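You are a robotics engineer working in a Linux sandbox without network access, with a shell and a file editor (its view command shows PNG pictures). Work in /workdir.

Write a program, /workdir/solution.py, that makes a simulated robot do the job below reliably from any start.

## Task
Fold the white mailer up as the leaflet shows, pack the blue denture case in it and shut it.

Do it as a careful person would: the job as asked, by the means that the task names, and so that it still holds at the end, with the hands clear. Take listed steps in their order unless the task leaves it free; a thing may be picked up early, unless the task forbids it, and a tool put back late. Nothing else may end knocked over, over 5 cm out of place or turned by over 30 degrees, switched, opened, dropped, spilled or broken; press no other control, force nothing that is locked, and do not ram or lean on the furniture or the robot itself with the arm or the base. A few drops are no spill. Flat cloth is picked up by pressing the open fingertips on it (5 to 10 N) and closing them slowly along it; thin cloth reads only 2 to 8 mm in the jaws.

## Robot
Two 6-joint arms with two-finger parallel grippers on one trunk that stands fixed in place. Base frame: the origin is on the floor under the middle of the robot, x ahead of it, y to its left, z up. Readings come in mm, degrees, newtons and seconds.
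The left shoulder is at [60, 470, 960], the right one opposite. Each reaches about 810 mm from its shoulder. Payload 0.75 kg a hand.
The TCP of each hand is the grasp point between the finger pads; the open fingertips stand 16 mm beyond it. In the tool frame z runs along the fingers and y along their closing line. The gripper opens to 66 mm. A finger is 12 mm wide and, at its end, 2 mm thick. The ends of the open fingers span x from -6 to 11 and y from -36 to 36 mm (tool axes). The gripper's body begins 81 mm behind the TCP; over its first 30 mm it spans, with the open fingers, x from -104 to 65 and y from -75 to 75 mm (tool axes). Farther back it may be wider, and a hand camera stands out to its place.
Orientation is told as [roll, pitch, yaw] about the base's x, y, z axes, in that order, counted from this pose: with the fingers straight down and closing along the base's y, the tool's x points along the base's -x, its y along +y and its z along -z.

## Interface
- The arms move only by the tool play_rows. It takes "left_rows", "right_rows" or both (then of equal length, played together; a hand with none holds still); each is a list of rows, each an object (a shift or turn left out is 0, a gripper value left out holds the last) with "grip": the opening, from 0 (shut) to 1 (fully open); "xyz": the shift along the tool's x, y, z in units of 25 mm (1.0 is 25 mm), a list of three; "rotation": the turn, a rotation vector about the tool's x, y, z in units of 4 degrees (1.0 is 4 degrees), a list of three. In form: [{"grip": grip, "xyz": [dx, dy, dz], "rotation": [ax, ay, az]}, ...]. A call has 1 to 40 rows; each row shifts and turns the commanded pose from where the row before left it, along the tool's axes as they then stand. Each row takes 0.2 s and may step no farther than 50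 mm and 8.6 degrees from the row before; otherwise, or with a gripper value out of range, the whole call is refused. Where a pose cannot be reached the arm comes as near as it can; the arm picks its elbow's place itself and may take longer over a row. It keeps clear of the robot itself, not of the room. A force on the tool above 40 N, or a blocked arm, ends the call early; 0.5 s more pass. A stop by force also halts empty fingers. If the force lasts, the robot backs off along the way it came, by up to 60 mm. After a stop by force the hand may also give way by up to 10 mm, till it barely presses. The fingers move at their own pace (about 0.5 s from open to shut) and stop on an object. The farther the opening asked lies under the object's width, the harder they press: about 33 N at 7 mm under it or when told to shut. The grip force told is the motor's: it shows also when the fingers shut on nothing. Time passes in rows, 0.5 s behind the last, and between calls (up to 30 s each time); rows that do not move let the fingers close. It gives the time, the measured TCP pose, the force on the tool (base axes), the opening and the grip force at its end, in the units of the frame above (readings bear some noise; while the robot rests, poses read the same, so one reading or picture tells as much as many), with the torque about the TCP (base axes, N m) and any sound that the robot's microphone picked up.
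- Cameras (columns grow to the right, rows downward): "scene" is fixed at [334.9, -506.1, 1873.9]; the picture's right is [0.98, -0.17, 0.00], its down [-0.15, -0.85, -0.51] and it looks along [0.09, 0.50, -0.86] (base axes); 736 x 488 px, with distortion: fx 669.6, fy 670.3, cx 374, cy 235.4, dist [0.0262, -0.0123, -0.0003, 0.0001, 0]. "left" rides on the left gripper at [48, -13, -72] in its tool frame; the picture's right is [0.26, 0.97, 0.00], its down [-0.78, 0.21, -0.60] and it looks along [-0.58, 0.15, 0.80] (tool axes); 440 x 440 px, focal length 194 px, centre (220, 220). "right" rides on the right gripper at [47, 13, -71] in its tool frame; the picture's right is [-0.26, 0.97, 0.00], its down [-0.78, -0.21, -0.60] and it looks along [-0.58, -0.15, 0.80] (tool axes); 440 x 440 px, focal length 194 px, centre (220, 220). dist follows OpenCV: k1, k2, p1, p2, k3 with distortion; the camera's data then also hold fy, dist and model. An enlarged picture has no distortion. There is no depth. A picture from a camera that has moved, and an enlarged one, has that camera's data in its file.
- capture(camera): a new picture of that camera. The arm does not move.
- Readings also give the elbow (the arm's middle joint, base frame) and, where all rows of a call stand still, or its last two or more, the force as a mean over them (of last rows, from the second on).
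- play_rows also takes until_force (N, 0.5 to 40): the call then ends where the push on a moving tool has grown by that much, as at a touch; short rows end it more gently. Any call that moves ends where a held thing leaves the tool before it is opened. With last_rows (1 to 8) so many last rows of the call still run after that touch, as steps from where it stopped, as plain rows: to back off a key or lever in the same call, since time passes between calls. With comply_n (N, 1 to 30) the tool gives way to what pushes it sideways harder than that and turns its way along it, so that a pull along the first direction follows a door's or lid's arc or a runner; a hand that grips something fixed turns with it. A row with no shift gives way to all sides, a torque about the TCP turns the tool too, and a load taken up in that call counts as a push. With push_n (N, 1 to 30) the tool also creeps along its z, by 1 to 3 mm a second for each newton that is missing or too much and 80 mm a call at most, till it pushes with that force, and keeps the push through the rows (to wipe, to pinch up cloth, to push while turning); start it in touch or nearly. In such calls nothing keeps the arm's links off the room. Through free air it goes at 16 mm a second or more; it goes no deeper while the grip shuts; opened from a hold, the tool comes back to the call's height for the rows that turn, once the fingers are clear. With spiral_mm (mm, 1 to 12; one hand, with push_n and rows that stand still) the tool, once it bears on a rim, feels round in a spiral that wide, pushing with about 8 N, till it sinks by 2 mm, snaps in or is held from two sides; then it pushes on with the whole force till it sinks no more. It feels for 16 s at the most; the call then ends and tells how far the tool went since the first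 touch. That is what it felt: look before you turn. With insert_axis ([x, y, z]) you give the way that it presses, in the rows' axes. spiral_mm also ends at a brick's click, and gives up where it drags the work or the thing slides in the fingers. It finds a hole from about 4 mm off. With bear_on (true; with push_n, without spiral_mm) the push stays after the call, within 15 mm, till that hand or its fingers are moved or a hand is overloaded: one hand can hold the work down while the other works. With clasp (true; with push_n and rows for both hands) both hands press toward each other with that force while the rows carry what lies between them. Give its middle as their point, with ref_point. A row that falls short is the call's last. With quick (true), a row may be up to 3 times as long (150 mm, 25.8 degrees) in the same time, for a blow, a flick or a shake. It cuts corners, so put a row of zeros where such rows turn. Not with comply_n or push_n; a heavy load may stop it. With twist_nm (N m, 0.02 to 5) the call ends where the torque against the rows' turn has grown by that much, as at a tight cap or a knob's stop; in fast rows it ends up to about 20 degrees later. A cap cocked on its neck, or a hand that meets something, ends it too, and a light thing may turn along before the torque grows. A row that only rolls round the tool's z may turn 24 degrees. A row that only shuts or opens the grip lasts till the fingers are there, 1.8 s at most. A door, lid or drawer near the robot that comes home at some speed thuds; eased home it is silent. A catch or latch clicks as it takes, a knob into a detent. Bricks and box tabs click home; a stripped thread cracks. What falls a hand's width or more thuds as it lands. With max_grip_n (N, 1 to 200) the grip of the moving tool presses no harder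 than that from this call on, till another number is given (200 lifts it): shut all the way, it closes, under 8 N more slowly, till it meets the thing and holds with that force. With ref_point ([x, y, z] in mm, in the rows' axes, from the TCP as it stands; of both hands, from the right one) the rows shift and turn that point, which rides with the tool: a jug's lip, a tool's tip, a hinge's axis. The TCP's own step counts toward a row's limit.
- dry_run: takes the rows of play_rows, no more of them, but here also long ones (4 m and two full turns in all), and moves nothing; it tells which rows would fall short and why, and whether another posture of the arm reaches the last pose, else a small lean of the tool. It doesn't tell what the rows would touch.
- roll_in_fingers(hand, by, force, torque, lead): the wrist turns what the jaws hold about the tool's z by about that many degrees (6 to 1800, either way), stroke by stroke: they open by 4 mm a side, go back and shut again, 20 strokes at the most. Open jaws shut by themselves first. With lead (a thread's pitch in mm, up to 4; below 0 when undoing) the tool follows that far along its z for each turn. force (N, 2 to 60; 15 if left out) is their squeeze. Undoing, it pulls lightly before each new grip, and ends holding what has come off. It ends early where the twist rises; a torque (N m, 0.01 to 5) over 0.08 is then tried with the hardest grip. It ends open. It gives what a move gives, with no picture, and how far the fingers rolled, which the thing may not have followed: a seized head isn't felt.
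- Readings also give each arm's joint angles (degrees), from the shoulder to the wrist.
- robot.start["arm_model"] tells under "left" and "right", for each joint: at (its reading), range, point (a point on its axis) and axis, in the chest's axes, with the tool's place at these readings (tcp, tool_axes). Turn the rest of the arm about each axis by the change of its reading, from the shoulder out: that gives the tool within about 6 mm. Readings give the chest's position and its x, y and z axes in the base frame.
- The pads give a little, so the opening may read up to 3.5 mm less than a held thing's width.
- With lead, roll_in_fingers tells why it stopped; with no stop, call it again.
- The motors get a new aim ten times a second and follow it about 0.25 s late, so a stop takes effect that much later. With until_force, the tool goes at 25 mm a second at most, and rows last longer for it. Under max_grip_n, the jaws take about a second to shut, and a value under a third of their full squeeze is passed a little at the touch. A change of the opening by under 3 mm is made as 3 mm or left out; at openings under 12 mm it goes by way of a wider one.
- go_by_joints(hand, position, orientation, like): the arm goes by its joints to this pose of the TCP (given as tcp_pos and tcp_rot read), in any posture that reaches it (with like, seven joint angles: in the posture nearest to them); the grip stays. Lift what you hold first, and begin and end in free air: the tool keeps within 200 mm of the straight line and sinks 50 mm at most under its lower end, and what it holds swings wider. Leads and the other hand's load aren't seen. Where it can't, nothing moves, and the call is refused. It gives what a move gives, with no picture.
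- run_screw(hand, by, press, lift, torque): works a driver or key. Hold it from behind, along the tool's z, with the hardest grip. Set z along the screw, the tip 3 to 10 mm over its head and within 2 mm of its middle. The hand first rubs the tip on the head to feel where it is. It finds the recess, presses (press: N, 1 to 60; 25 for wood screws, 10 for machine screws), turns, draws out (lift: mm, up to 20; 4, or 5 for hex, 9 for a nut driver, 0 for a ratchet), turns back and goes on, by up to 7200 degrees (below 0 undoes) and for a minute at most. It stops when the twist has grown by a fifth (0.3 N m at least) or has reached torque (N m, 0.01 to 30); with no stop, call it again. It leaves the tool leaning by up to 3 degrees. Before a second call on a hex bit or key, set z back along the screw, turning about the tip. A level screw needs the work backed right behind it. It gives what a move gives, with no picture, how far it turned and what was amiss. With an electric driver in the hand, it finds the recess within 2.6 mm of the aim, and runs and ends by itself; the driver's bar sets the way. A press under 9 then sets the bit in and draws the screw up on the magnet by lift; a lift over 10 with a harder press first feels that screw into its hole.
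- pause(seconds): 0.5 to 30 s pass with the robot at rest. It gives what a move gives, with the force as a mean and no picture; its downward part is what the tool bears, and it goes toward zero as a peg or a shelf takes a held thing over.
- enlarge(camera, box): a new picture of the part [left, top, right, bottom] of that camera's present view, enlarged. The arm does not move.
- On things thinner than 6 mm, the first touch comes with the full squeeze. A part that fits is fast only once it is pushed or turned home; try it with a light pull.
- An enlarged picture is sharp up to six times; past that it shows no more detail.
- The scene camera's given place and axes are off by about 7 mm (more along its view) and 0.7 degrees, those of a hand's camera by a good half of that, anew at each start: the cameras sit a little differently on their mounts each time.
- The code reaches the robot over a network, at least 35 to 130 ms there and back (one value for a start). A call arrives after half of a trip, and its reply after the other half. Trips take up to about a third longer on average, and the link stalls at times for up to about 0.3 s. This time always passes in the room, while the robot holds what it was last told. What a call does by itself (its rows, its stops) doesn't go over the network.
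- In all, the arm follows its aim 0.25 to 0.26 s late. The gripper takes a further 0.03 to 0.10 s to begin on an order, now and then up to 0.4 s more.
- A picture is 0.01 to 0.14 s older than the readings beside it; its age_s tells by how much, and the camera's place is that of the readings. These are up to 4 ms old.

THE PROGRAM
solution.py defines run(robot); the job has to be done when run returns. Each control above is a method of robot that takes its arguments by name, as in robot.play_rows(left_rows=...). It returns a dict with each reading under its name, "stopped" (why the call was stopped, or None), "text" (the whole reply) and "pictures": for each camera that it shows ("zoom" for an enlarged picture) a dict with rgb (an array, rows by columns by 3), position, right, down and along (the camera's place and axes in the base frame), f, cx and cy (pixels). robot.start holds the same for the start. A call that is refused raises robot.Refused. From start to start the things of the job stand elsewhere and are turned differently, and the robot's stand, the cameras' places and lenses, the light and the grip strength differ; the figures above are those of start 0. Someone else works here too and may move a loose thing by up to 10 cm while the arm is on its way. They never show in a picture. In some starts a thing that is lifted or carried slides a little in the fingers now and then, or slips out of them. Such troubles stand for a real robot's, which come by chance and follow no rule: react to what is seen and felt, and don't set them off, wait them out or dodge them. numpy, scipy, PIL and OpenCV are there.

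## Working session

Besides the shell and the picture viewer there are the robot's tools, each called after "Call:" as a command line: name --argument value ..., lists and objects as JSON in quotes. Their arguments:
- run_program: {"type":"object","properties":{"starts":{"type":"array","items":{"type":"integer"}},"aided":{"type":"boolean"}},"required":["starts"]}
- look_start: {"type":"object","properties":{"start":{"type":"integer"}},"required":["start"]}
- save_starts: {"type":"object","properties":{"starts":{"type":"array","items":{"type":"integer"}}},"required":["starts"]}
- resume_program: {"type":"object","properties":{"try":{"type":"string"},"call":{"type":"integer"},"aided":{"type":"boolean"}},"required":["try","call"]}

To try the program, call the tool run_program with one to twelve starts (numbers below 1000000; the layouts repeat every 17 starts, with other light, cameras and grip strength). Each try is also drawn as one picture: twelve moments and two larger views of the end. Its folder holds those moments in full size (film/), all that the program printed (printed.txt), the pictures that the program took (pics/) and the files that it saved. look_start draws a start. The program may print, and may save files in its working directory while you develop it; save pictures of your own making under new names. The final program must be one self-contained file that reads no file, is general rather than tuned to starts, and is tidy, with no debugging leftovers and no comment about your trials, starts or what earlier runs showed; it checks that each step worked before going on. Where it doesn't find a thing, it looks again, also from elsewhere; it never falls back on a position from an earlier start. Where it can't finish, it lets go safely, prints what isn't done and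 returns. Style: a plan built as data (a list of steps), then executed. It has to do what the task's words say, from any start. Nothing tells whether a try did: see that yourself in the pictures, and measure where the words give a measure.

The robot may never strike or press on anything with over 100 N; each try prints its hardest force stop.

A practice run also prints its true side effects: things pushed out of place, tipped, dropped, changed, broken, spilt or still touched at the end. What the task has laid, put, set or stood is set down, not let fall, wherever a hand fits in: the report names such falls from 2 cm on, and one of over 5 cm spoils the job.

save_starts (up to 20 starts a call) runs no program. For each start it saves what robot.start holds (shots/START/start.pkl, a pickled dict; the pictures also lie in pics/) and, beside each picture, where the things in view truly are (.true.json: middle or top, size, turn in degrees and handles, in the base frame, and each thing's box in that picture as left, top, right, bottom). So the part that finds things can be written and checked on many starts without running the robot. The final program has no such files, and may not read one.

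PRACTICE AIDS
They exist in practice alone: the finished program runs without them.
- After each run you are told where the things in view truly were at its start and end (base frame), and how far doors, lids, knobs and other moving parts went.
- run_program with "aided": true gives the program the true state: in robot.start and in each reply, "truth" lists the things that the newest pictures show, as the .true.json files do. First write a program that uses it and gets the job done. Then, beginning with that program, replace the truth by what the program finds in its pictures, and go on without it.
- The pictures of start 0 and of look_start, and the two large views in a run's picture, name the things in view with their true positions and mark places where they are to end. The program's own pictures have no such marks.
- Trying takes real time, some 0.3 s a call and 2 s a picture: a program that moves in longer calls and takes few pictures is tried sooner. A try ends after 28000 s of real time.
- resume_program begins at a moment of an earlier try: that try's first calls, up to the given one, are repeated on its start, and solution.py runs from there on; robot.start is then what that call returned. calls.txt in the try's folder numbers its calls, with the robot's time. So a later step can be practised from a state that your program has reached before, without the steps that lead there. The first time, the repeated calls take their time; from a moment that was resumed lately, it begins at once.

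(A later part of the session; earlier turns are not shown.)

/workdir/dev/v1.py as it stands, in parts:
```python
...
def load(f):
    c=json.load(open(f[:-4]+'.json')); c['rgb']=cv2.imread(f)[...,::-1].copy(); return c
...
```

View /workdir/pics/t.png

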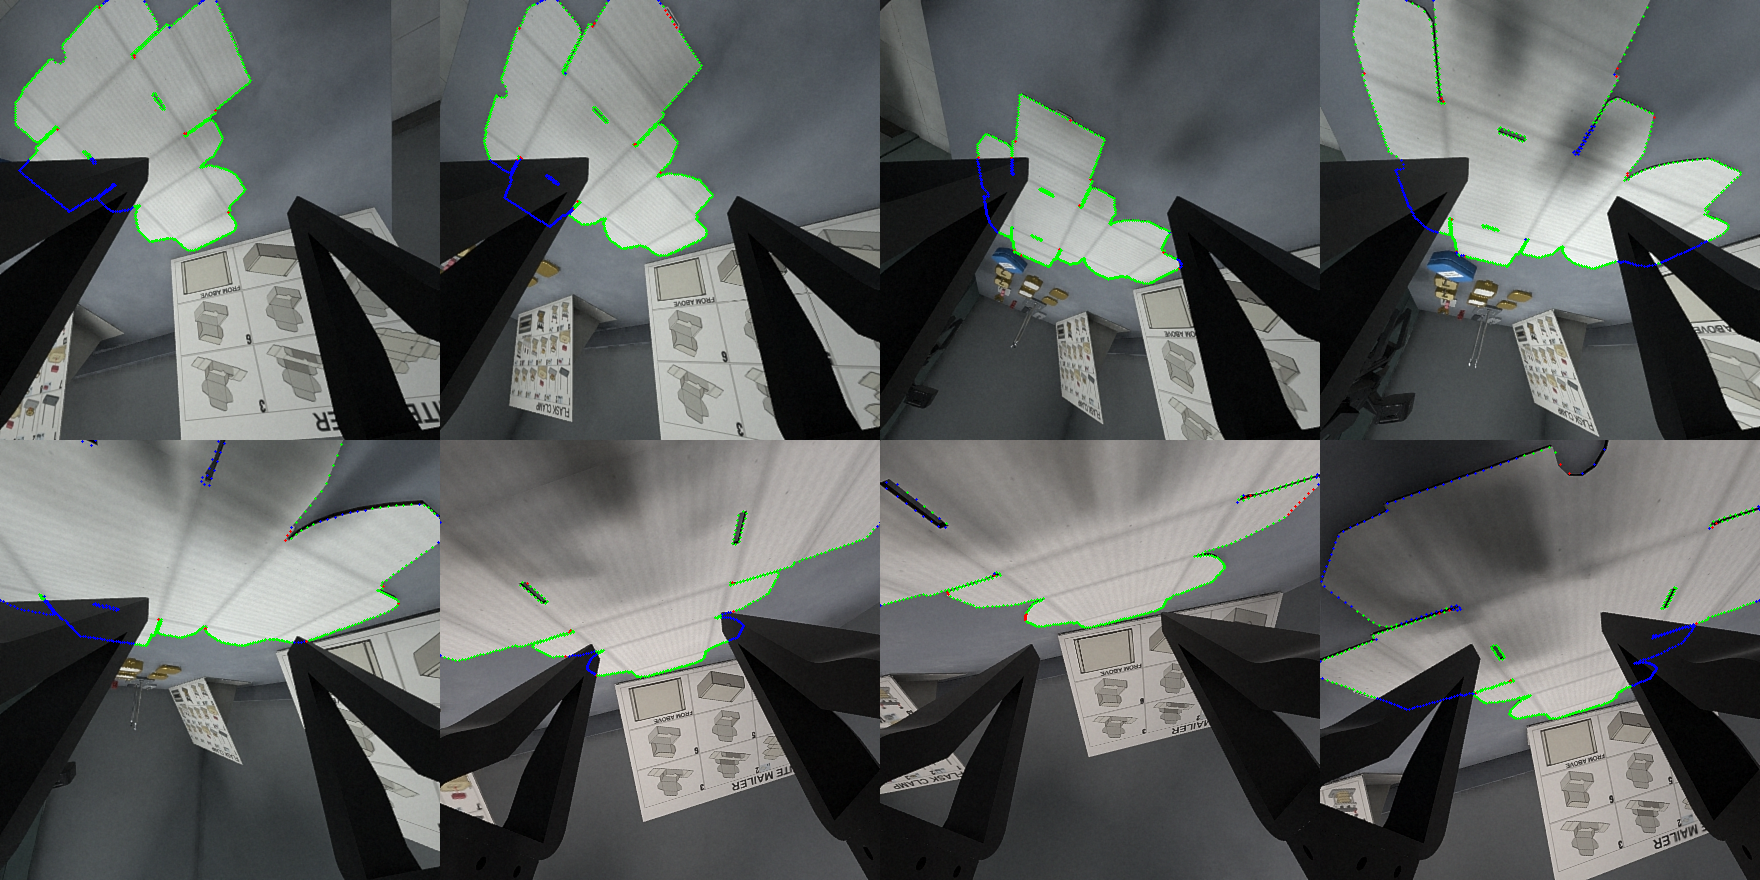

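```bash
cd /workdir && ls -la . src dev runs | head -100 && cat src/a_geom.py && cat src/b_model.py
```

```text
.:
total 52
drwxr-xr-x  8 agent agent 4096 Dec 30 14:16 .
drwxr-xr-x 22 root  root  4096 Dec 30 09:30 ..
drwxr-xr-x  2 agent agent 4096 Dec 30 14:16 dev
-rw-r--r--  1 agent agent  414 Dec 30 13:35 dump.py
-rw-r--r--  1 agent agent  645 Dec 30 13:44 geo.py
drwxr-xr-x  2 agent agent 4096 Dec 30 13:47 pics
-rw-r--r--  1 agent agent  973 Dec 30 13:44 rect.py
drwxr-xr-x 14 agent agent 4096 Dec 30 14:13 runs
drwxr-xr-x 19 agent agent 4096 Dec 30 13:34 shots
-rw-r--r--  1 agent agent 7671 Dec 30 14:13 solution.py
drwxr-xr-x  2 agent agent 4096 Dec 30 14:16 src
drwxr-xr-x  3 agent agent 4096 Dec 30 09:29 start0

dev:
total 44
drwxr-xr-x 2 agent agent 4096 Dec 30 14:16 .
drwxr-xr-x 8 agent agent 4096 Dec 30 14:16 ..
-rw-r--r-- 1 agent agent 1476 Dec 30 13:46 e1.py
-rw-r--r-- 1 agent agent 1493 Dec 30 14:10 e2.py
-rw-r--r-- 1 agent agent  770 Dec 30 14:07 e3.py
-rw-r--r-- 1 agent agent 1867 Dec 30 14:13 e4.py
-rw-r--r-- 1 agent agent 6075 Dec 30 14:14 lib0.py
-rw-r--r-- 1 agent agent 1898 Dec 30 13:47 maps.py
-rw-r--r-- 1 agent agent  692 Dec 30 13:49 mont.py
-rw-r--r-- 1 agent agent 3944 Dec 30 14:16 v1.py

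runs:
total 56
drwxr-xr-x 14 agent agent 4096 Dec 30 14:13 .
drwxr-xr-x  8 agent agent 4096 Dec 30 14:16 ..
drwxr-xr-x  4 agent agent 4096 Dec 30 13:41 002_start2
drwxr-xr-x  4 agent agent 4096 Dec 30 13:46 003_start0
drwxr-xr-x  4 agent agent 4096 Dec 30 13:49 004_start0
drwxr-xr-x  4 agent agent 4096 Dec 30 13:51 005_start7
drwxr-xr-x  4 agent agent 4096 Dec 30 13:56 006_start7
drwxr-xr-x  4 agent agent 4096 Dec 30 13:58 007_start7
drwxr-xr-x  4 agent agent 4096 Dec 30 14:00 008_start7
drwxr-xr-x  4 agent agent 4096 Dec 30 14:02 009_start7
drwxr-xr-x  4 agent agent 4096 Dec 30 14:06 010_start7
drwxr-xr-x  4 agent agent 4096 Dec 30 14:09 011_start7
drwxr-xr-x  4 agent agent 4096 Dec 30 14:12 012_start7
drwxr-xr-x  4 agent agent 4096 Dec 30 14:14 013_start10

src:
total 24
drwxr-xr-x 2 agent agent 4096 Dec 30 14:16 .
drwxr-xr-x 8 agent agent 4096 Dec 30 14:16 ..
-rw-r--r-- 1 agent agent 5476 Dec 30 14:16 a_geom.py
-rw-r--r-- 1 agent agent 4549 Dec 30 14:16 b_model.py
import cv2
import numpy as np
from scipy.spatial.transform import Rotation

HANDS = ("left", "right")
UP = np.array([0.0, 0.0, 1.0])


# ---------------------------------------------------------------- frames

def unit(v):
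    v = np.asarray(v, float)
    return v / np.linalg.norm(v)


def wrap(degrees):
    return (np.asarray(degrees) + 180.0) % 360.0 - 180.0


def cross(a, b):
    return np.array([a[1] * b[2] - a[2] * b[1], a[2] * b[0] - a[0] * b[2], a[0] * b[1] - a[1] * b[0]])


def turn(axis, degrees):
    """Rotation matrix about a unit axis."""
    x, y, z = axis
    k = np.array([[0, -z, y], [z, 0, -x], [-y, x, 0]], float)
    a = np.radians(degrees)
    return np.eye(3) + np.sin(a) * k + (1 - np.cos(a)) * k @ k


def turn_y(degrees):
    c, s = np.cos(np.radians(degrees)), np.sin(np.radians(degrees))
    return np.array([[c, 0, s], [0, 1, 0], [-s, 0, c]])


def turn_z(degrees):
    c, s = np.cos(np.radians(degrees)), np.sin(np.radians(degrees))
    return np.array([[c, -s, 0], [s, c, 0], [0, 0, 1]])


def pose(rotation=np.eye(3), position=(0, 0, 0)):
    t = np.eye(4)
    t[:3, :3], t[:3, 3] = rotation, position
    return t


def inverse(t):
    return pose(t[:3, :3].T, -t[:3, :3].T @ t[:3, 3])


def place(t, points):
    return np.asarray(points, float) @ t[:3, :3].T + t[:3, 3]


def rotation_vector(matrix):
    return np.degrees(cv2.Rodrigues(np.ascontiguousarray(matrix))[0].ravel())


def from_rotation_vector(degrees):
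    return cv2.Rodrigues(np.radians(np.asarray(degrees, float)))[0]


def aim(along, closing):
    """Tool axes with the fingers along one direction and closing as nearly as can be along another."""
    z = unit(along)
    y = unit(np.asarray(closing, float) - z * (z @ closing))
    return np.stack([cross(y, z), y, z], 1)


def slant(heading, lean):
    """Direction that leans from straight down toward a heading."""
    h, a = np.radians([heading, lean])
    return np.array([np.cos(h) * np.sin(a), np.sin(h) * np.sin(a), -np.cos(a)])


def blend(a, b, share):
    step = rotation_vector(a[:3, :3].T @ b[:3, :3])
    return pose(a[:3, :3] @ from_rotation_vector(step * share), a[:3, 3] + (b[:3, 3] - a[:3, 3]) * share)


def gap(a, b):
    """Distance and angle between two poses."""
    return np.linalg.norm(a[:3, 3] - b[:3, 3]), np.linalg.norm(rotation_vector(a[:3, :3].T @ b[:3, :3]))


TOOL_DOWN = np.diag([-1.0, 1.0, -1.0])


def read_pose(reply, hand):
    angles = Rotation.from_euler("xyz", reply[hand + "_tcp_rot"], degrees=True)
    return pose(angles.as_matrix() @ TOOL_DOWN, reply[hand + "_tcp_pos"])


def told_angles(t):
    return Rotation.from_matrix(t[:3, :3] @ TOOL_DOWN).as_euler("xyz", degrees=True)


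# ---------------------------------------------------------------- the arms' kinematics

SHOULDER = {"left": np.array([60.0, 470.0, 960.0]), "right": np.array([60.0, -470.0, 960.0])}
UPPER_ARM = np.array([59.5, 0.0, 300.0])
FOREARM = 300.0
WRIST_TO_TCP = 200.0
JOINT_LOW = np.array([-175.0, -104.0, 2.0, -175.0, -105.0, -175.0])
JOINT_HIGH = np.array([175.0, 70.0, 178.0, 175.0, 126.0, 175.0])


def chain(hand, q):
    """Tool pose, and a point and an axis for each joint."""
    base = turn_z(q[0])
    shoulder = SHOULDER[hand]
    elbow = shoulder + base @ turn_y(q[1]) @ UPPER_ARM
    fore = base @ turn_y(q[1] + q[2])
    wrist = elbow + FOREARM * fore[:, 2]
    rolled = fore @ turn_z(q[3])
    tool = rolled @ turn_y(q[4]) @ turn_z(q[5])
    points = np.array([shoulder, shoulder, elbow, wrist, wrist, wrist])
    axes = np.array([UP, base[:, 1], base[:, 1], fore[:, 2], rolled[:, 1], tool[:, 2]])
    return pose(tool, wrist + WRIST_TO_TCP * tool[:, 2]), points, axes


def forward(hand, q):
    return chain(hand, q)[0]


def postures(hand, t):
    """The two wrist postures that give a tool pose; none where the arm is too short."""
    w = t[:3, 3] - WRIST_TO_TCP * t[:3, 2] - SHOULDER[hand]
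    out, upper = np.hypot(w[0], w[1]), np.linalg.norm(UPPER_ARM)
    bend = (w @ w - upper ** 2 - FOREARM ** 2) / (2 * upper * FOREARM)
    if abs(bend) >= 1:
        return []
    bend, offset = np.arccos(bend), np.arctan2(UPPER_ARM[0], UPPER_ARM[2])
    lift = np.arctan2(out, w[2]) - np.arctan2(FOREARM * np.sin(bend), upper + FOREARM * np.cos(bend))
    arm = np.degrees([np.arctan2(w[1], w[0]), lift - offset, bend + offset])
    m = (turn_z(arm[0]) @ turn_y(arm[1] + arm[2])).T @ t[:3, :3]
    a, b, c = np.degrees([np.arctan2(m[1, 2], m[0, 2]), np.arccos(np.clip(m[2, 2], -1, 1)),
                          np.arctan2(m[2, 1], -m[2, 0])])
    return [np.r_[arm, a, b, c], np.r_[arm, wrap(a + 180), -b, wrap(c + 180)]]


def nearest_posture(hand, t, near):
    options = [near + wrap(q - near) for q in postures(hand, t)]
    return min(options, key=lambda q: np.abs(q - near).sum()) if options else None


def joint_torques(hand, q, point, force):
    _, points, axes = chain(hand, q)
    return (axes * np.cross((point - points) / 1000.0, force)).sum(1)


def gravity_torques(hand, q):
    tool, points, axes = chain(hand, q)
    shoulder, elbow, wrist = points[0], points[2], points[3]
    masses = ((0.8, shoulder + 0.68 * (elbow - shoulder), 2), (0.74, elbow + 0.62 * (wrist - elbow), 3),
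              (0.85, wrist + 80 * tool[:3, 2], 5))
    total = np.zeros(6)
    for mass, centre, joints in masses:
        lever = (centre - points[:joints]) / 1000.0
        total[:joints] += 9.81 * mass * (axes[:joints, 1] * lever[:, 0] - axes[:joints, 0] * lever[:, 1])
    return total


# ---------------------------------------------------------------- the mailer
# Mailer frame: origin on the bench under the middle of the floor panel, x toward the right wall,
# y toward the lid, z up. Outlines run anticlockwise on the flat blank.

CARD = 2.9
FLOOR_X, FLOOR_Y, WALL = 78.2, 51.5, 53.0
EAR_X, WING_X, LID_Y, TUCK_Y = 75.0, 67.0, 104.5, 204.0
TOP_X, INNER_X, INNER_END = 131.3, 138.2, 190.6


def mirrored(points, sx=1, sy=1):
    points = np.array(points, float) * (sx, sy)
    return points if sx * sy > 0 else points[::-1]


def both_halves(right_half):
    return np.vstack([mirrored(right_half), mirrored(right_half, -1)])


def mailer_panels():
    """name: (parent, point on the crease, direction away from the crease, outline)."""
    notch = [(10.6 * np.sin(a), -105.2 + 10.6 * np.cos(a)) for a in np.radians([15, 45, 70, 90])]
    corner = [(43 + 20.7 * np.cos(a), 231 + 20.7 * np.sin(a)) for a in np.radians([0, 22, 45, 68, 90])]
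    ear = [(EAR_X, 55.3), (119.2, 55.3), (123.5, 59.6), (123.5, 87.8), (97.6, 102.0), (EAR_X, 103.5)]
    wing = [(WING_X, 107.7), (76, 108.7), (84.3, 112.7), (94.3, 122), (104.2, 134.5), (112.5, 149),
            (112.5, 182.2), (WING_X, 198.7)]
    panels = {
        "floor": (None, (0, 0), (1, 0), both_halves([(FLOOR_X, -FLOOR_Y), (FLOOR_X, FLOOR_Y)])),
        "front": ("floor", (0, -FLOOR_Y), (0, -1), both_halves(notch + [(76.2, -105.2), (76.2, -FLOOR_Y)])),
        "back": ("floor", (0, FLOOR_Y), (0, 1), both_halves([(76.2, FLOOR_Y), (76.2, LID_Y)])),
        "lid": ("back", (0, LID_Y), (0, 1), both_halves([(68.8, LID_Y), (68.8, 205.0)])),
        "tuck": ("lid", (0, TUCK_Y), (0, 1), both_halves([(63.7, TUCK_Y)] + corner)),
    }
    for side, s in (("left", -1), ("right", 1)):
        outer = [(FLOOR_X, -53.2), (132.9, -53.2), (132.9, 53.2), (FLOOR_X, 53.2)]
        top = [(TOP_X, -49.7), (INNER_X, -49.4), (INNER_X, 49.4), (TOP_X, 49.7)]
        inner = [(INNER_X, -49.4), (INNER_END, -46.4), (INNER_END, 46.4), (INNER_X, 49.4)]
        panels[side + " outer"] = ("floor", (s * FLOOR_X, 0), (s, 0), mirrored(outer, s))
        panels[side + " top"] = (side + " outer", (s * TOP_X, 0), (s, 0), mirrored(top, s))
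        panels[side + " inner"] = (side + " top", (s * INNER_X, 0), (s, 0), mirrored(inner, s))
        panels[side + " front ear"] = ("front", (s * EAR_X, 0), (s, 0), mirrored(ear, s, -1))
        panels[side + " back ear"] = ("back", (s * EAR_X, 0), (s, 0), mirrored(ear, s))
        panels[side + " wing"] = ("lid", (s * WING_X, 0), (s, 0), mirrored(wing, s))
    return panels


PANELS = mailer_panels()
CREASES = tuple(name for name in PANELS if name != "floor")
SLOTS = [mirrored([(70.1, -11), (70.1, 11), (74.7, 11), (74.7, -11)], s) for s in (-1, 1)]


def panel_frames(angles):
    """For each panel the map from flat-blank coordinates into the mailer frame."""
    frames = {}
    for name, (parent, point, away, _) in PANELS.items():
        if parent is None:
            frames[name] = np.eye(4)
            continue
        r = turn((away[1], -away[0], 0), angles.get(name, 0.0))
        pivot = np.array([point[0], point[1], CARD / 2])
        frames[name] = frames[parent] @ pose(r, pivot - r @ pivot)
    return frames


def inside_outline(outline, points):
    a, b = outline[:, None], np.roll(outline, -1, 0)[:, None]
    x, y = points[None, :, 0], points[None, :, 1]
    spans = (a[..., 1] > y) != (b[..., 1] > y)
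    at = a[..., 0] + (y - a[..., 1]) * (b[..., 0] - a[..., 0]) / (b[..., 1] - a[..., 1] + 1e-9)
    return (spans & (x < at)).sum(0) % 2 == 1


def on_blank(points):
    return np.any([inside_outline(p[3], points) for p in PANELS.values()], 0)


def outline_samples(spacing=5.0):
    """Points along every panel's outline: panel index, point, outward normal, and whether the edge is a cut one."""
    rows = []
    loops = [(i, p[3]) for i, p in enumerate(PANELS.values())] + [(0, slot) for slot in SLOTS]
    for index, loop in loops:
        for a, b in zip(loop, np.roll(loop, -1, 0)):
            length = np.linalg.norm(b - a)
            count = max(1, int(length / spacing))
            normal = np.array([b[1] - a[1], a[0] - b[0]]) / length
            rows += [(index, *(a + (b - a) * (k + 0.5) / count), *normal) for k in range(count)]
    rows = np.array(rows)
    panel, points, normals = rows[:, 0].astype(int), rows[:, 1:3], rows[:, 3:5]
    beyond = points + 0.8 * normals
    in_slot = np.any([inside_outline(slot, beyond) for slot in SLOTS], 0)
    return panel, points, normals, ~on_blank(beyond) | in_slot
```

```bash
cd /workdir && cat dev/lib0.py && cat dev/v1.py && cat dev/mont.py
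```

```text
import numpy as np, pickle
from scipy.spatial.transform import Rotation as Rot
R0=np.diag([-1.,1,-1])
def rpy2R(r): return Rot.from_euler('xyz',r,degrees=True).as_matrix()@R0
def R2rpy(R): return Rot.from_matrix(R@R0).as_euler('xyz',degrees=True)
def unit(v): v=np.asarray(v,float); return v/np.linalg.norm(v)
def frame(z,y):
    z=unit(z); y=np.asarray(y,float); y=unit(y-z*(y@z)); return np.stack([np.cross(y,z),y,z],1)
np.set_printoptions(precision=1,suppress=True,linewidth=200)
class Bot:
    def __init__(s,robot):
        s.r=robot; s.log=[]; s.last=robot.start; s.cmd={}; s.grip={}
        for h in('left','right'):
            s.cmd[h]=s.pose(h); s.grip[h]=None
    def pose(s,h): return np.array(s.last[h+'_tcp_pos']),rpy2R(s.last[h+'_tcp_rot'])
    def rows(s,h,way,step=30,rstep=7):
        p,R=s.cmd[h]; out=[]
        for q,S in way:
            q=np.asarray(q,float)
            rv=Rot.from_matrix(R.T@S).as_rotvec()
            n=int(max(1,np.ceil(np.linalg.norm(q-p)/step),np.ceil(np.degrees(np.linalg.norm(rv))/rstep)))
            dR=Rot.from_rotvec(rv/n).as_matrix(); d=(q-p)/n
            for i in range(n):
                out.append({'xyz':list(R.T@d/25),'rotation':list(np.degrees(rv/n)/4)}); R=R@dR
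            p=q
        return out,(p,R)
    def go(s,h,way,grip=None,step=30,rstep=7,hold=0,**kw):
        rows,end=s.rows(h,way,step,rstep)
        rows+= [{'xyz':[0,0,0]} for _ in range(hold)]
        if grip is not None: rows[0]['grip']=grip
        for i in range(0,len(rows),40):
            r=s.r.play_rows(**{h+'_rows':rows[i:i+40]},**kw); s.last=r
            if r['stopped']: break
        start=s.cmd[h]; s.cmd[h]=end
        if 'on the row' in r['text']:
            d=unit(end[0]-start[0]); s.cmd[h]=(start[0]+d*((s.pose(h)[0]-start[0])@d),end[1])
        elif 'commanded pose' in r['text']: s.cmd[h]=s.pose(h)
        s.log.append(({k:v for k,v in r.items() if k!='pictures'},dict(s.cmd),h)); pickle.dump(s.log,open('log.pkl','wb'))
        extra=[l for l in r['text'].split('\n') if not l.startswith(('time_s','left_','right_','chest','left joints','right joints','stops so far'))]
        if extra and 'as much as was asked' not in extra[0]: print('   >>',extra)
        return r
    def rep(s,h,tag='',B=None,T=None):
        T=TIP if T is None else T
        p,R=s.pose(h); q,S=s.cmd[h]; r=s.last
        p_=p if B is None else B.R.T@(p+R@T-B.c)
        print(tag,h[0],r['time_s'],'p',p_,'err',p-q,'F',r[h+'_contact_force'],'STOP' if r['stopped'] else '',tr(r) if 'truth' in r else '')
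SH={'left':np.array([60.,470,960]),'right':np.array([60.,-470,960])}
def Ry(a): c,s=np.cos(a),np.sin(a); return np.array([[c,0,s],[0,1,0],[-s,0,c]])
def Rz(a): c,s=np.cos(a),np.sin(a); return np.array([[c,-s,0],[s,c,0],[0,0,1]])
def Rx(a): c,s=np.cos(a),np.sin(a); return np.array([[1,0,0],[0,c,-s],[0,s,c]])
LU=np.hypot(60,300); AU=np.arctan2(60,300)
def ik(h,p,R):
    w=p-200*R[:,2]-SH[h]; hd=np.arctan2(w[1],w[0]); r=np.hypot(w[0],w[1]); D=np.hypot(r,w[2])
    c=(D*D-LU*LU-300**2)/(2*LU*300)
    if abs(c)>1: return None
    e=np.arccos(c); q2=np.arctan2(r,w[2])-np.arctan2(300*np.sin(e),LU+300*np.cos(e))-AU; q3=e+AU
    M=(Rz(hd)@Ry(q2+q3)).T@R
    q5=np.arccos(np.clip(M[2,2],-1,1)); q4=np.arctan2(M[1,2],M[0,2]); q6=np.arctan2(M[2,1],-M[2,0])
    return np.degrees([hd,q2,q3,q4,q5,q6])
def truth(r):
    return {t['name'].replace('white mailer ',''):t for t in r['truth']}
def short(n): return ''.join(w[0] for w in n.split()) if ' ' in n else n
def tr(r):
    T=truth(r); m=T.get('white mailer')
    return (f"{m['centre']} y{m['yaw']} t{m['tilt']} " if m else '')+' '.join(f"{short(k)}={t['now']:.0f}" for k,t in sorted(T.items()) if 'now' in t and abs(t['now'])>0.6)
class Box:
    def __init__(s,r):
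        m=truth(r)['white mailer']; s.c=np.array([m['centre'][0],m['centre'][1],740.]); s.R=Rz(np.radians(m['yaw']))
    def P(s,*p): return s.c+s.R@np.array(p,float)
    def D(s,*p): return s.R@np.array(p,float)
TIP=np.array([0,0,16.])
def tip(P,R,T=TIP): return (P-R@T,R)
def tilt(az,t): 
    az,t=np.radians([az,t]); return np.array([np.cos(az)*np.sin(t),np.sin(az)*np.sin(t),-np.cos(t)])
def shot(robot,P,w=110):
    cam=robot.start['pictures']['scene'] if not hasattr(robot,'_cam') else robot._cam
    d=P-cam['position']; x=cam['cx']+cam['f']*(d@cam['right'])/(d@cam['along']); y=cam['cy']+cam['f']*(d@cam['down'])/(d@cam['along'])
    return robot.enlarge(camera='scene',box=[max(0,int(x-w)),max(0,int(y-w*.66)),min(736,int(x+w)),min(488,int(y+w*.66))])
def chain(h,q):
    q=np.radians(q); A=Rz(q[0]); o=SH[h]; ax=[np.array([0,0,1.]),A[:,1],A[:,1]]
    e=o+A@Ry(q[1])@np.array([60.,0,300]); F=A@Ry(q[1]+q[2]); w=e+300*F[:,2]
    G=F@Rz(q[3]); Hh=G@Ry(q[4]); R=Hh@Rz(q[5]); p=w+200*R[:,2]
    ax+=[F[:,2],G[:,1],R[:,2]]; pts=[o,o,e,w,w,w]
    J=np.array([np.r_[np.cross(a,p-c)/1000,a] for a,c in zip(ax,pts)]).T
    return p,R,J,e,w
def qread(r,h):
    a=r[h+'_joint angles']; s=-1 if h=='left' else 1
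    return np.array([s*a[0],a[1],a[3],s*a[4],a[5],s*a[6]])
def wrap(a): return (np.asarray(a)+180)%360-180
def ik2(h,p,R):
    q=ik(h,p,R)
    if q is None: return []
    f=q.copy(); f[3]=wrap(q[3]+180); f[4]=-q[4]; f[5]=wrap(q[5]+180)
    return sorted([q,f],key=lambda q:max(abs(q[3]),abs(q[5])*0.9))
def like(h,q):
    s=-1 if h=='left' else 1
    return [float(v) for v in (s*q[0],q[1],0,q[2],s*q[3],q[4],s*q[5])]
def jgo(b,h,pose,q=None):
    q=ik2(h,*pose)[0] if q is None else q
    r=b.r.go_by_joints(hand=h,position=[float(v) for v in pose[0]],orientation=[float(v) for v in R2rpy(pose[1])],like=like(h,q))
    b.last=r; b.cmd[h]=pose
    extra=[l for l in r['text'].split('\n') if not l.startswith(('time_s','left_','right_','chest','left joints','right joints','stops so far'))]
    print('jgo',h,np.round(q),'got',np.round(qread(r,h)),extra)
def grav(h,q):
    p,R,J,e,w=chain(h,q); o=SH[h]; ax=J[3:].T
    ms=[(0.8,o+0.68*(e-o),2),(0.74,e+0.62*(w-e),3),(0.85,w+80*R[:,2],5)]
    pts=[o,o,e,w,w,w]
    return np.array([sum(ax[j]@np.cross((c-pts[j])/1000,[0,0,-9.81*m]) for m,c,n in ms if j<n) for j in range(6)])
exec(open('/workdir/src/a_geom.py').read()); exec(open('/workdir/src/b_model.py').read())
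import json,pickle,glob
np.set_printoptions(precision=2,suppress=True,linewidth=200)
def load(f):
    c=json.load(open(f[:-4]+'.json')); c['rgb']=cv2.imread(f)[...,::-1].copy(); return c
def campose(c):
    M=np.stack([c['right'],c['down'],c['along']],1); u,s,v=np.linalg.svd(M); return pose(u@v,c['position'])
def project(c,Pc):
    z=np.maximum(Pc[...,2],1e-3); x=Pc[...,0]/z;y=Pc[...,1]/z
    if 'dist' in c:
        k=c['dist']; r2=np.minimum(x*x+y*y,2); g=1+k[0]*r2+k[1]*r2*r2; x,y=x*g+2*k[2]*x*y+k[3]*(r2+2*x*x),y*g+k[2]*(r2+2*y*y)+2*k[3]*x*y
    return np.stack([c['cx']+c['f']*x,c['cy']+c.get('fy',c['f'])*y],-1)-0.5
PAN,PT,NR,CUT=outline_samples(3)
P3=np.c_[PT[CUT],np.full(CUT.sum(),CARD)]; N3=np.c_[NR[CUT],np.zeros(CUT.sum())]; T3=np.c_[-N3[:,1],N3[:,0],N3[:,2]]
def fit(c,M,ranges=(25,18,12,8,5,3,3),free=6):
    """M: blank->camera"""
    g=cv2.GaussianBlur(np.log(c['rgb'].astype(np.float32).mean(2)+8),(0,0),0.7); H,W=g.shape
    lin=cv2.GaussianBlur(c['rgb'].astype(np.float32).mean(2),(0,0),0.7)
    for rg in ranges:
        Pc=place(M,P3); uv=project(c,Pc); t=project(c,place(M,P3+T3*.5))-uv; t/=np.linalg.norm(t,axis=1)[:,None]+1e-9
        n=np.c_[t[:,1],-t[:,0]]; o=project(c,place(M,P3+N3*.5))-uv; n*=np.sign((n*o).sum(1))[:,None]
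        ok=(Pc[:,2]>20)&(uv[:,0]>3)&(uv[:,0]<W-4)&(uv[:,1]>3)&(uv[:,1]<H-4)
        s=np.arange(-rg-1,rg+1.01,0.5); X=(uv[:,None]+s[None,:,None]*n[:,None]).astype(np.float32)
        X=np.clip(X,-5,2000)
        pr=cv2.remap(lin,X[...,0],X[...,1],cv2.INTER_LINEAR,borderMode=cv2.BORDER_REPLICATE)
        white=np.percentile(pr[ok],85)
        d=(pr[:,:-2]-pr[:,2:]); outer=cv2.remap(lin,*(X+4*n[:,None].astype(np.float32)).transpose(2,0,1),cv2.INTER_LINEAR,borderMode=cv2.BORDER_REPLICATE)[:,1:-1]
        d=np.where((outer<0.25*white)|(pr[:,:-2]<0.5*white),0,d)
        sc=np.minimum(d,0.1*white)*1.0+d*0.1; sc=sc*np.exp(-0.5*(s[1:-1]/rg)**2)
        k=np.clip(sc.argmax(1),1,d.shape[1]-2); i=np.arange(len(k))
        for _ in range(3): k=np.clip(k+(d[i,k+1]>d[i,k])-(d[i,k-1]>d[i,k]).astype(int),1,d.shape[1]-2)
        a,b_,c_=d[i,k-1],d[i,k],d[i,k+1]; off=s[1:-1][k]+0.5*np.clip(0.5*(a-c_)/(a-2*b_+c_-1e-6),-1,1)
        ok&=b_>0.03*white
        tgt=(uv*n).sum(1)+off
        for it in range(4):
            Pc=place(M,P3); uv=project(c,Pc); r=tgt-(uv*n).sum(1)
            J=[]
            for j in range(6):
                e=np.zeros(6);e[j]=0.05; J.append(((project(c,place(M@pose(from_rotation_vector(e[3:]),e[:3]),P3))-uv)*n).sum(1)/0.05)
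            J=np.array(J).T; sg=max(0.5,rg/4); w=ok/(1+(r/sg)**2)**2
            pri=np.eye(6)*1e-2*sg
            if free==3: pri[[2,3,4],[2,3,4]]=1e9
            A=J.T@(J*w[:,None])+pri; e=np.linalg.solve(A,J.T@(w*r)); M=M@pose(from_rotation_vector(e[3:]),e[:3])
    return M,dict(ok=ok,r=r,uv=uv,n=n,cov=np.linalg.inv(A),Pc=Pc)
def draw(c,info,s=2):
    im=cv2.resize(c['rgb'][...,::-1],None,fx=s,fy=s,interpolation=cv2.INTER_CUBIC)
    for p,o,r in zip(info['uv'],info['ok'],info['r']):
        if abs(p).max()<2000: cv2.circle(im,tuple(((p+.5)*s).astype(int).tolist()),1,(0,255,0) if o and abs(r)<1 else (0,0,255) if o else (255,0,0),-1)
    return im
if __name__=='__main__':
    B=pose(turn_z(-40.2),(429,57,740)); out=[]
    for f in sorted(glob.glob('/workdir/runs/013_start10/pics/*_[lr]*.png')):
        if '000_right' in f: continue
        c=load(f); C=campose(c); M,info=fit(c,inverse(C)@B); Ct=B@inverse(M)
        good=info['ok']&(abs(info['r'])<1)
        tipc=np.array([0,-25,100.])
        print(f[-13:],info['ok'].sum(),good.sum(),'dpos',Ct[:3,3]-C[:3,3],'drot',rotation_vector(Ct[:3,:3]@C[:3,:3].T),'dtip',place(Ct,tipc)-place(C,tipc),'rms',np.std(info['r'][good]).round(2))
        out.append(draw(c,info,1))
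    cv2.imwrite('/workdir/pics/t.png',np.vstack([np.hstack([out[i] for i in r]) for r in((0,2,5,7),(9,13,15,17))]))
import sys,glob
from PIL import Image,ImageDraw
def mont(fs,cols=3,h=440,g=0.7,out='/workdir/pics/t.png'):
    ims=[]
    for f in fs:
        im=Image.open(f).convert('RGB'); im=im.resize((int(im.width*h/im.height),h),Image.LANCZOS).point(lambda v:int(255*(v/255)**g))
        ImageDraw.Draw(im).text((3,3),f.split('/')[-1],fill=(255,255,0)); ims.append(im)
    rows=[ims[i:i+cols] for i in range(0,len(ims),cols)]
    W=Image.new('RGB',(max(sum(i.width for i in r) for r in rows),h*len(rows)))
    for j,r in enumerate(rows):
        x=0
        for im in r: W.paste(im,(x,j*h)); x+=im.width
    W.save(out)
if __name__=='__main__':
    mont(sys.argv[3:],int(sys.argv[1]),int(sys.argv[2]))
```

```bash
cd /workdir && cat dev/e4.py && cat dev/e2.py && ls runs/013_start10 runs/013_start10/pics | head -60; python3 - <<'E'
import json
t=json.load(open('/workdir/shots/10/pics/000_scene.true.json'))
print(json.dumps(t)[:3500])
E
```

```text
def run(robot):
    b=Bot(robot); B=Box(robot.start); rng=np.random.default_rng(1)
    def both(ql,qr):
        rl,el=b.rows('left',[chain('left',ql)[:2]],step=8,rstep=2); rr,er=b.rows('right',[chain('right',qr)[:2]],step=8,rstep=2)
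        n=max(len(rl),len(rr))+3
        z=[{'xyz':[0,0,0]}]
        r=robot.play_rows(left_rows=rl+z*(n-len(rl)),right_rows=rr+z*(n-len(rr))); b.last=r; b.cmd={'left':el,'right':er}
        b.log.append(({k:v for k,v in r.items() if k!='pictures'},dict(b.cmd),(ql,qr)))
        if 'out of reach' in r['text'] or r['stopped']: print(r['text'][-300:])
    Q=[([-45,5,110,0,60,-30],[35,35,80,0,40,0]),([-45,25,85,30,50,40],[20,10,120,-30,40,60]),([-35,-10,140,-20,30,10],[10,50,45,20,70,-40])]
    for ql,qr in Q:
        ql=np.array(ql,float);qr=np.array(qr,float)
        jgo(b,'right',chain('right',qr)[:2],qr); jgo(b,'left',chain('left',ql)[:2],ql)
        dl=np.zeros(6);dr=np.zeros(6)
        for k in range(10):
            if k<6:
                dl=np.where(np.abs(dl)>3,0,dl+2.5*rng.choice([-1,1],6)) ; dr=np.where(np.abs(dr)>3,0,dr+2.5*rng.choice([-1,1],6))
            else:
                dl=dl+0.5*rng.choice([-1,1],6); dr=dr+0.5*rng.choice([-1,1],6)
            both(ql+dl,qr+dr)
            if k in(0,3): robot.capture(camera='left')
    pickle.dump(b.log,open('log.pkl','wb'))
    for h,o,az,tl,P in(('left','right',0,20,(-90,20,90)),('left','right',20,40,(-60,60,70)),('left','right',-20,10,(-20,0,60)),('right','left',100,35,(0,0,90)),('right','left',90,50,(20,40,70)),('right','left',110,25,(40,-40,60))):
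        if (h,az) ==('right',100): jgo(b,'left',(np.array([300,500,1000.]),rpy2R([0,0,0])))
        R=frame(B.D(*tilt(az,tl)),B.D(0,1,0) if h=='left' else B.D(-1,0,0))
        jgo(b,h,tip(B.P(*P),R)); robot.capture(camera=h)
        b.go(h,[],hold=5,grip=0); robot.capture(camera=h); b.go(h,[],hold=5,grip=1)
def run(robot):
    b=Bot(robot); B=Box(robot.start)
    Rr=frame(B.D(*tilt(100,35)),B.D(-1,0,0))
    b.go('right',[tip(B.P(40,-20,130),Rr),tip(B.P(30,0,45),Rr)],grip=0)
    b.go('right',[tip(B.P(30,0,15),Rr)],step=5,hold=2)
    b.go('right',[],hold=10,push_n=22,bear_on=True,insert_axis=list(Rr.T@[0,0,-1.])); b.rep('right','',B)
    T=np.array([0,-33,16.])
    for i,(tl,pre,top) in enumerate([(30,9,70),(15,9,70),(30,13,70),(15,13,70)]):
        B=Box(b.last)
        Rl=frame(B.D(*tilt(0,tl)),B.D(1,0,1))
        if i==0: jgo(b,'left',tip(B.P(-195,25,100),Rl,T),q=[-37,1,136,-51,14,156])
        b.go('left',[tip(B.P(-195,25,40),Rl,T),tip(B.P(-193,25,12),Rl,T)],grip=1)
        b.go('left',[tip(B.P(-193,25,-15),Rl,T)],step=2,until_force=3); b.rep('left',f'TRIAL {tl} {pre}',B,T)
        p,R=b.cmd['left']; t=B.R.T@(p+R@T-B.c)
        b.go('left',[(p+B.D(pre+4,0,0),R)],step=2); b.rep('left','in',B,T)
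        if i==0: robot.capture(camera='left')
        rr=-134-(t[0]+pre+4)
        for a0,a1 in((0,35),(35,top)):
            way=[tip(B.P(-134-(rr+a*0.05)*np.cos(np.radians(a)),25,t[2]+(rr+a*0.05)*np.sin(np.radians(a))),R,T) for a in np.arange(a0+7,a1+1,7)]
            b.go('left',way); b.rep('left',a1,B,T)
        robot.capture(camera='left')
        b.go('left',[(b.cmd['left'][0]+[0,0,30],R),tip(B.P(-215,25,80),R,T)]); b.rep('left','off',B,T)
        if truth(b.last).get('left inner wall',{'now':0})['now']>3: break
    for t in (2,10):
        print(tr(robot.pause(seconds=t)))
runs/013_start10:
calls.txt
film
film.png
log.pkl
pics
printed.txt
solution.py

runs/013_start10/pics:
000_left.json
000_left.png
000_right.json
000_right.png
000_scene.json
000_scene.png
004_left.json
004_left.png
010_left.json
010_left.png
023_left.json
023_left.png
028_left.json
028_left.png
041_left.json
041_left.png
046_left.json
046_left.png
056_left.json
056_left.png
058_left.json
058_left.png
062_left.json
062_left.png
064_left.json
064_left.png
068_left.json
068_left.png
070_left.json
070_left.png
075_right.json
075_right.png
078_right.json
078_right.png
081_right.json
081_right.png
084_right.json
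084_right.png
087_right.json
087_right.png
090_right.json
090_right.png
{"time_s": 0.0, "things": [{"name": "white mailer", "centre": [429.0, 57.0, 741.0], "size": [156.0, 103.0, 3.0], "yaw": -40.0, "tilt": 0, "foot_top_z": [740.0, 743.0], "box": [311, 228, 397, 288]}, {"name": "blue denture case", "centre": [570.0, -127.0, 754.0], "size": [56.0, 80.0, 28.0], "yaw": 92.0, "tilt": 0, "foot_top_z": [740.0, 768.0], "box": [454, 251, 502, 299]}, {"name": "white mailer inside", "top": [431.0, 60.0, 743.0], "size": [112.0, 76.0], "yaw": -40.0}, {"name": "white mailer left back ear", "centre": [404.0, 178.0, 741.0], "handles": [[388.0, 186.0, 741.0]], "moves": "turns", "axis": [0.64, 0.76, 0.0], "pivot": [422.0, 166.0, 741.0], "now": 0.0, "shut_open": [90.0, 0.0], "box": [286, 207, 312, 233]}, {"name": "white mailer left wall top", "centre": [325.0, 144.0, 741.0], "moves": "turns", "axis": [0.64, 0.76, 0.0], "pivot": [328.0, 142.0, 741.0], "now": 0.0, "shut_open": [90.0, 0.0], "box": [279, 236, 284, 288]}, {"name": "white mailer left outer wall", "centre": [348.0, 125.0, 741.0], "moves": "turns", "axis": [0.64, 0.76, 0.0], "pivot": [369.0, 108.0, 741.0], "now": -0.0, "shut_open": [90.0, 0.0], "box": [281, 232, 313, 291]}, {"name": "white mailer left inner wall", "centre": [303.0, 163.0, 741.0], "handles": [[289.0, 174.0, 741.0]], "moves": "turns", "axis": [0.64, 0.76, 0.0], "pivot": [323.0, 146.0, 741.0], "now": 0.0, "shut_open": [90.0, 0.0], "box": [250, 236, 281, 288]}, {"name": "white mailer left lid wing", "centre": [463.0, 231.0, 741.0], "handles": [[457.0, 250.0, 741.0]], "moves": "turns", "axis": [0.64, 0.76, 0.0], "pivot": [476.0, 217.0, 741.0], "now": 0.0, "shut_open": [90.0, 0.0], "box": [291, 159, 315, 205]}, {"name": "white mailer back wall", "centre": [479.0, 117.0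, 741.0], "moves": "turns", "axis": [0.76, -0.64, 0.0], "pivot": [462.0, 96.0, 741.0], "now": -0.0, "shut_open": [90.0, 0.0], "box": [311, 201, 392, 233]}, {"name": "white mailer left front ear", "centre": [305.0, 61.0, 741.0], "handles": [[294.0, 75.0, 741.0]], "moves": "turns", "axis": [0.64, 0.76, 0.0], "pivot": [321.0, 45.0, 741.0], "now": -0.0, "shut_open": [90.0, 0.0], "box": [289, 289, 316, 315]}, {"name": "white mailer lid", "centre": [528.0, 175.0, 741.0], "moves": "turns", "axis": [0.76, -0.64, 0.0], "pivot": [496.0, 137.0, 741.0], "now": -0.0, "shut_open": [90.0, 0.0], "box": [312, 152, 386, 205]}, {"name": "white mailer front wall", "centre": [379.0, -2.0, 741.0], "moves": "turns", "axis": [-0.76, 0.64, 0.0], "pivot": [395.0, 18.0, 741.0], "now": 0.0, "shut_open": [90.0, 0.0], "box": [314, 282, 397, 316]}, {"name": "white mailer tuck flap", "centre": [575.0, 231.0, 741.0], "handles": [[585.0, 242.0, 741.0]], "moves": "turns", "axis": [0.76, -0.64, 0.0], "pivot": [560.0, 213.0, 741.0], "now": -0.0, "shut_open": [90.0, 0.0], "box": [315, 130, 379, 156]}, {"name": "white mailer right front ear", "centre": [454.0, -64.0, 741.0], "handles": [[469.0, -72.0, 741.0]], "moves": "turns", "axis": [-0.64, -0.76, 0.0], "pivot": [435.0, -51.0, 741.0], "now": -0.0, "shut_open": [90.0, 0.0], "box": [395, 282, 422, 310]}, {"name": "white mailer right back ear", "centre": [552.0, 53.0, 741.0], "handles": [[563.0, 39.0, 741.0]], "moves": "turns", "axis": [-0.64, -0.76, 0.0], "pivot": [537.0, 69.0, 741.0], "now": 0.0, "shut_open": [90.0, 0.0], "box": [389, 202, 416, 226]}, {"name": "white mailer right lid wing", "centre": [594.0, 120.0, 741.0], "handles": [[614.0, 118.0, 741.0]], "moves": "turns", "axis": [-0.64, -0.76, 0.0], "pivot": [578.0, 131.0,
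```

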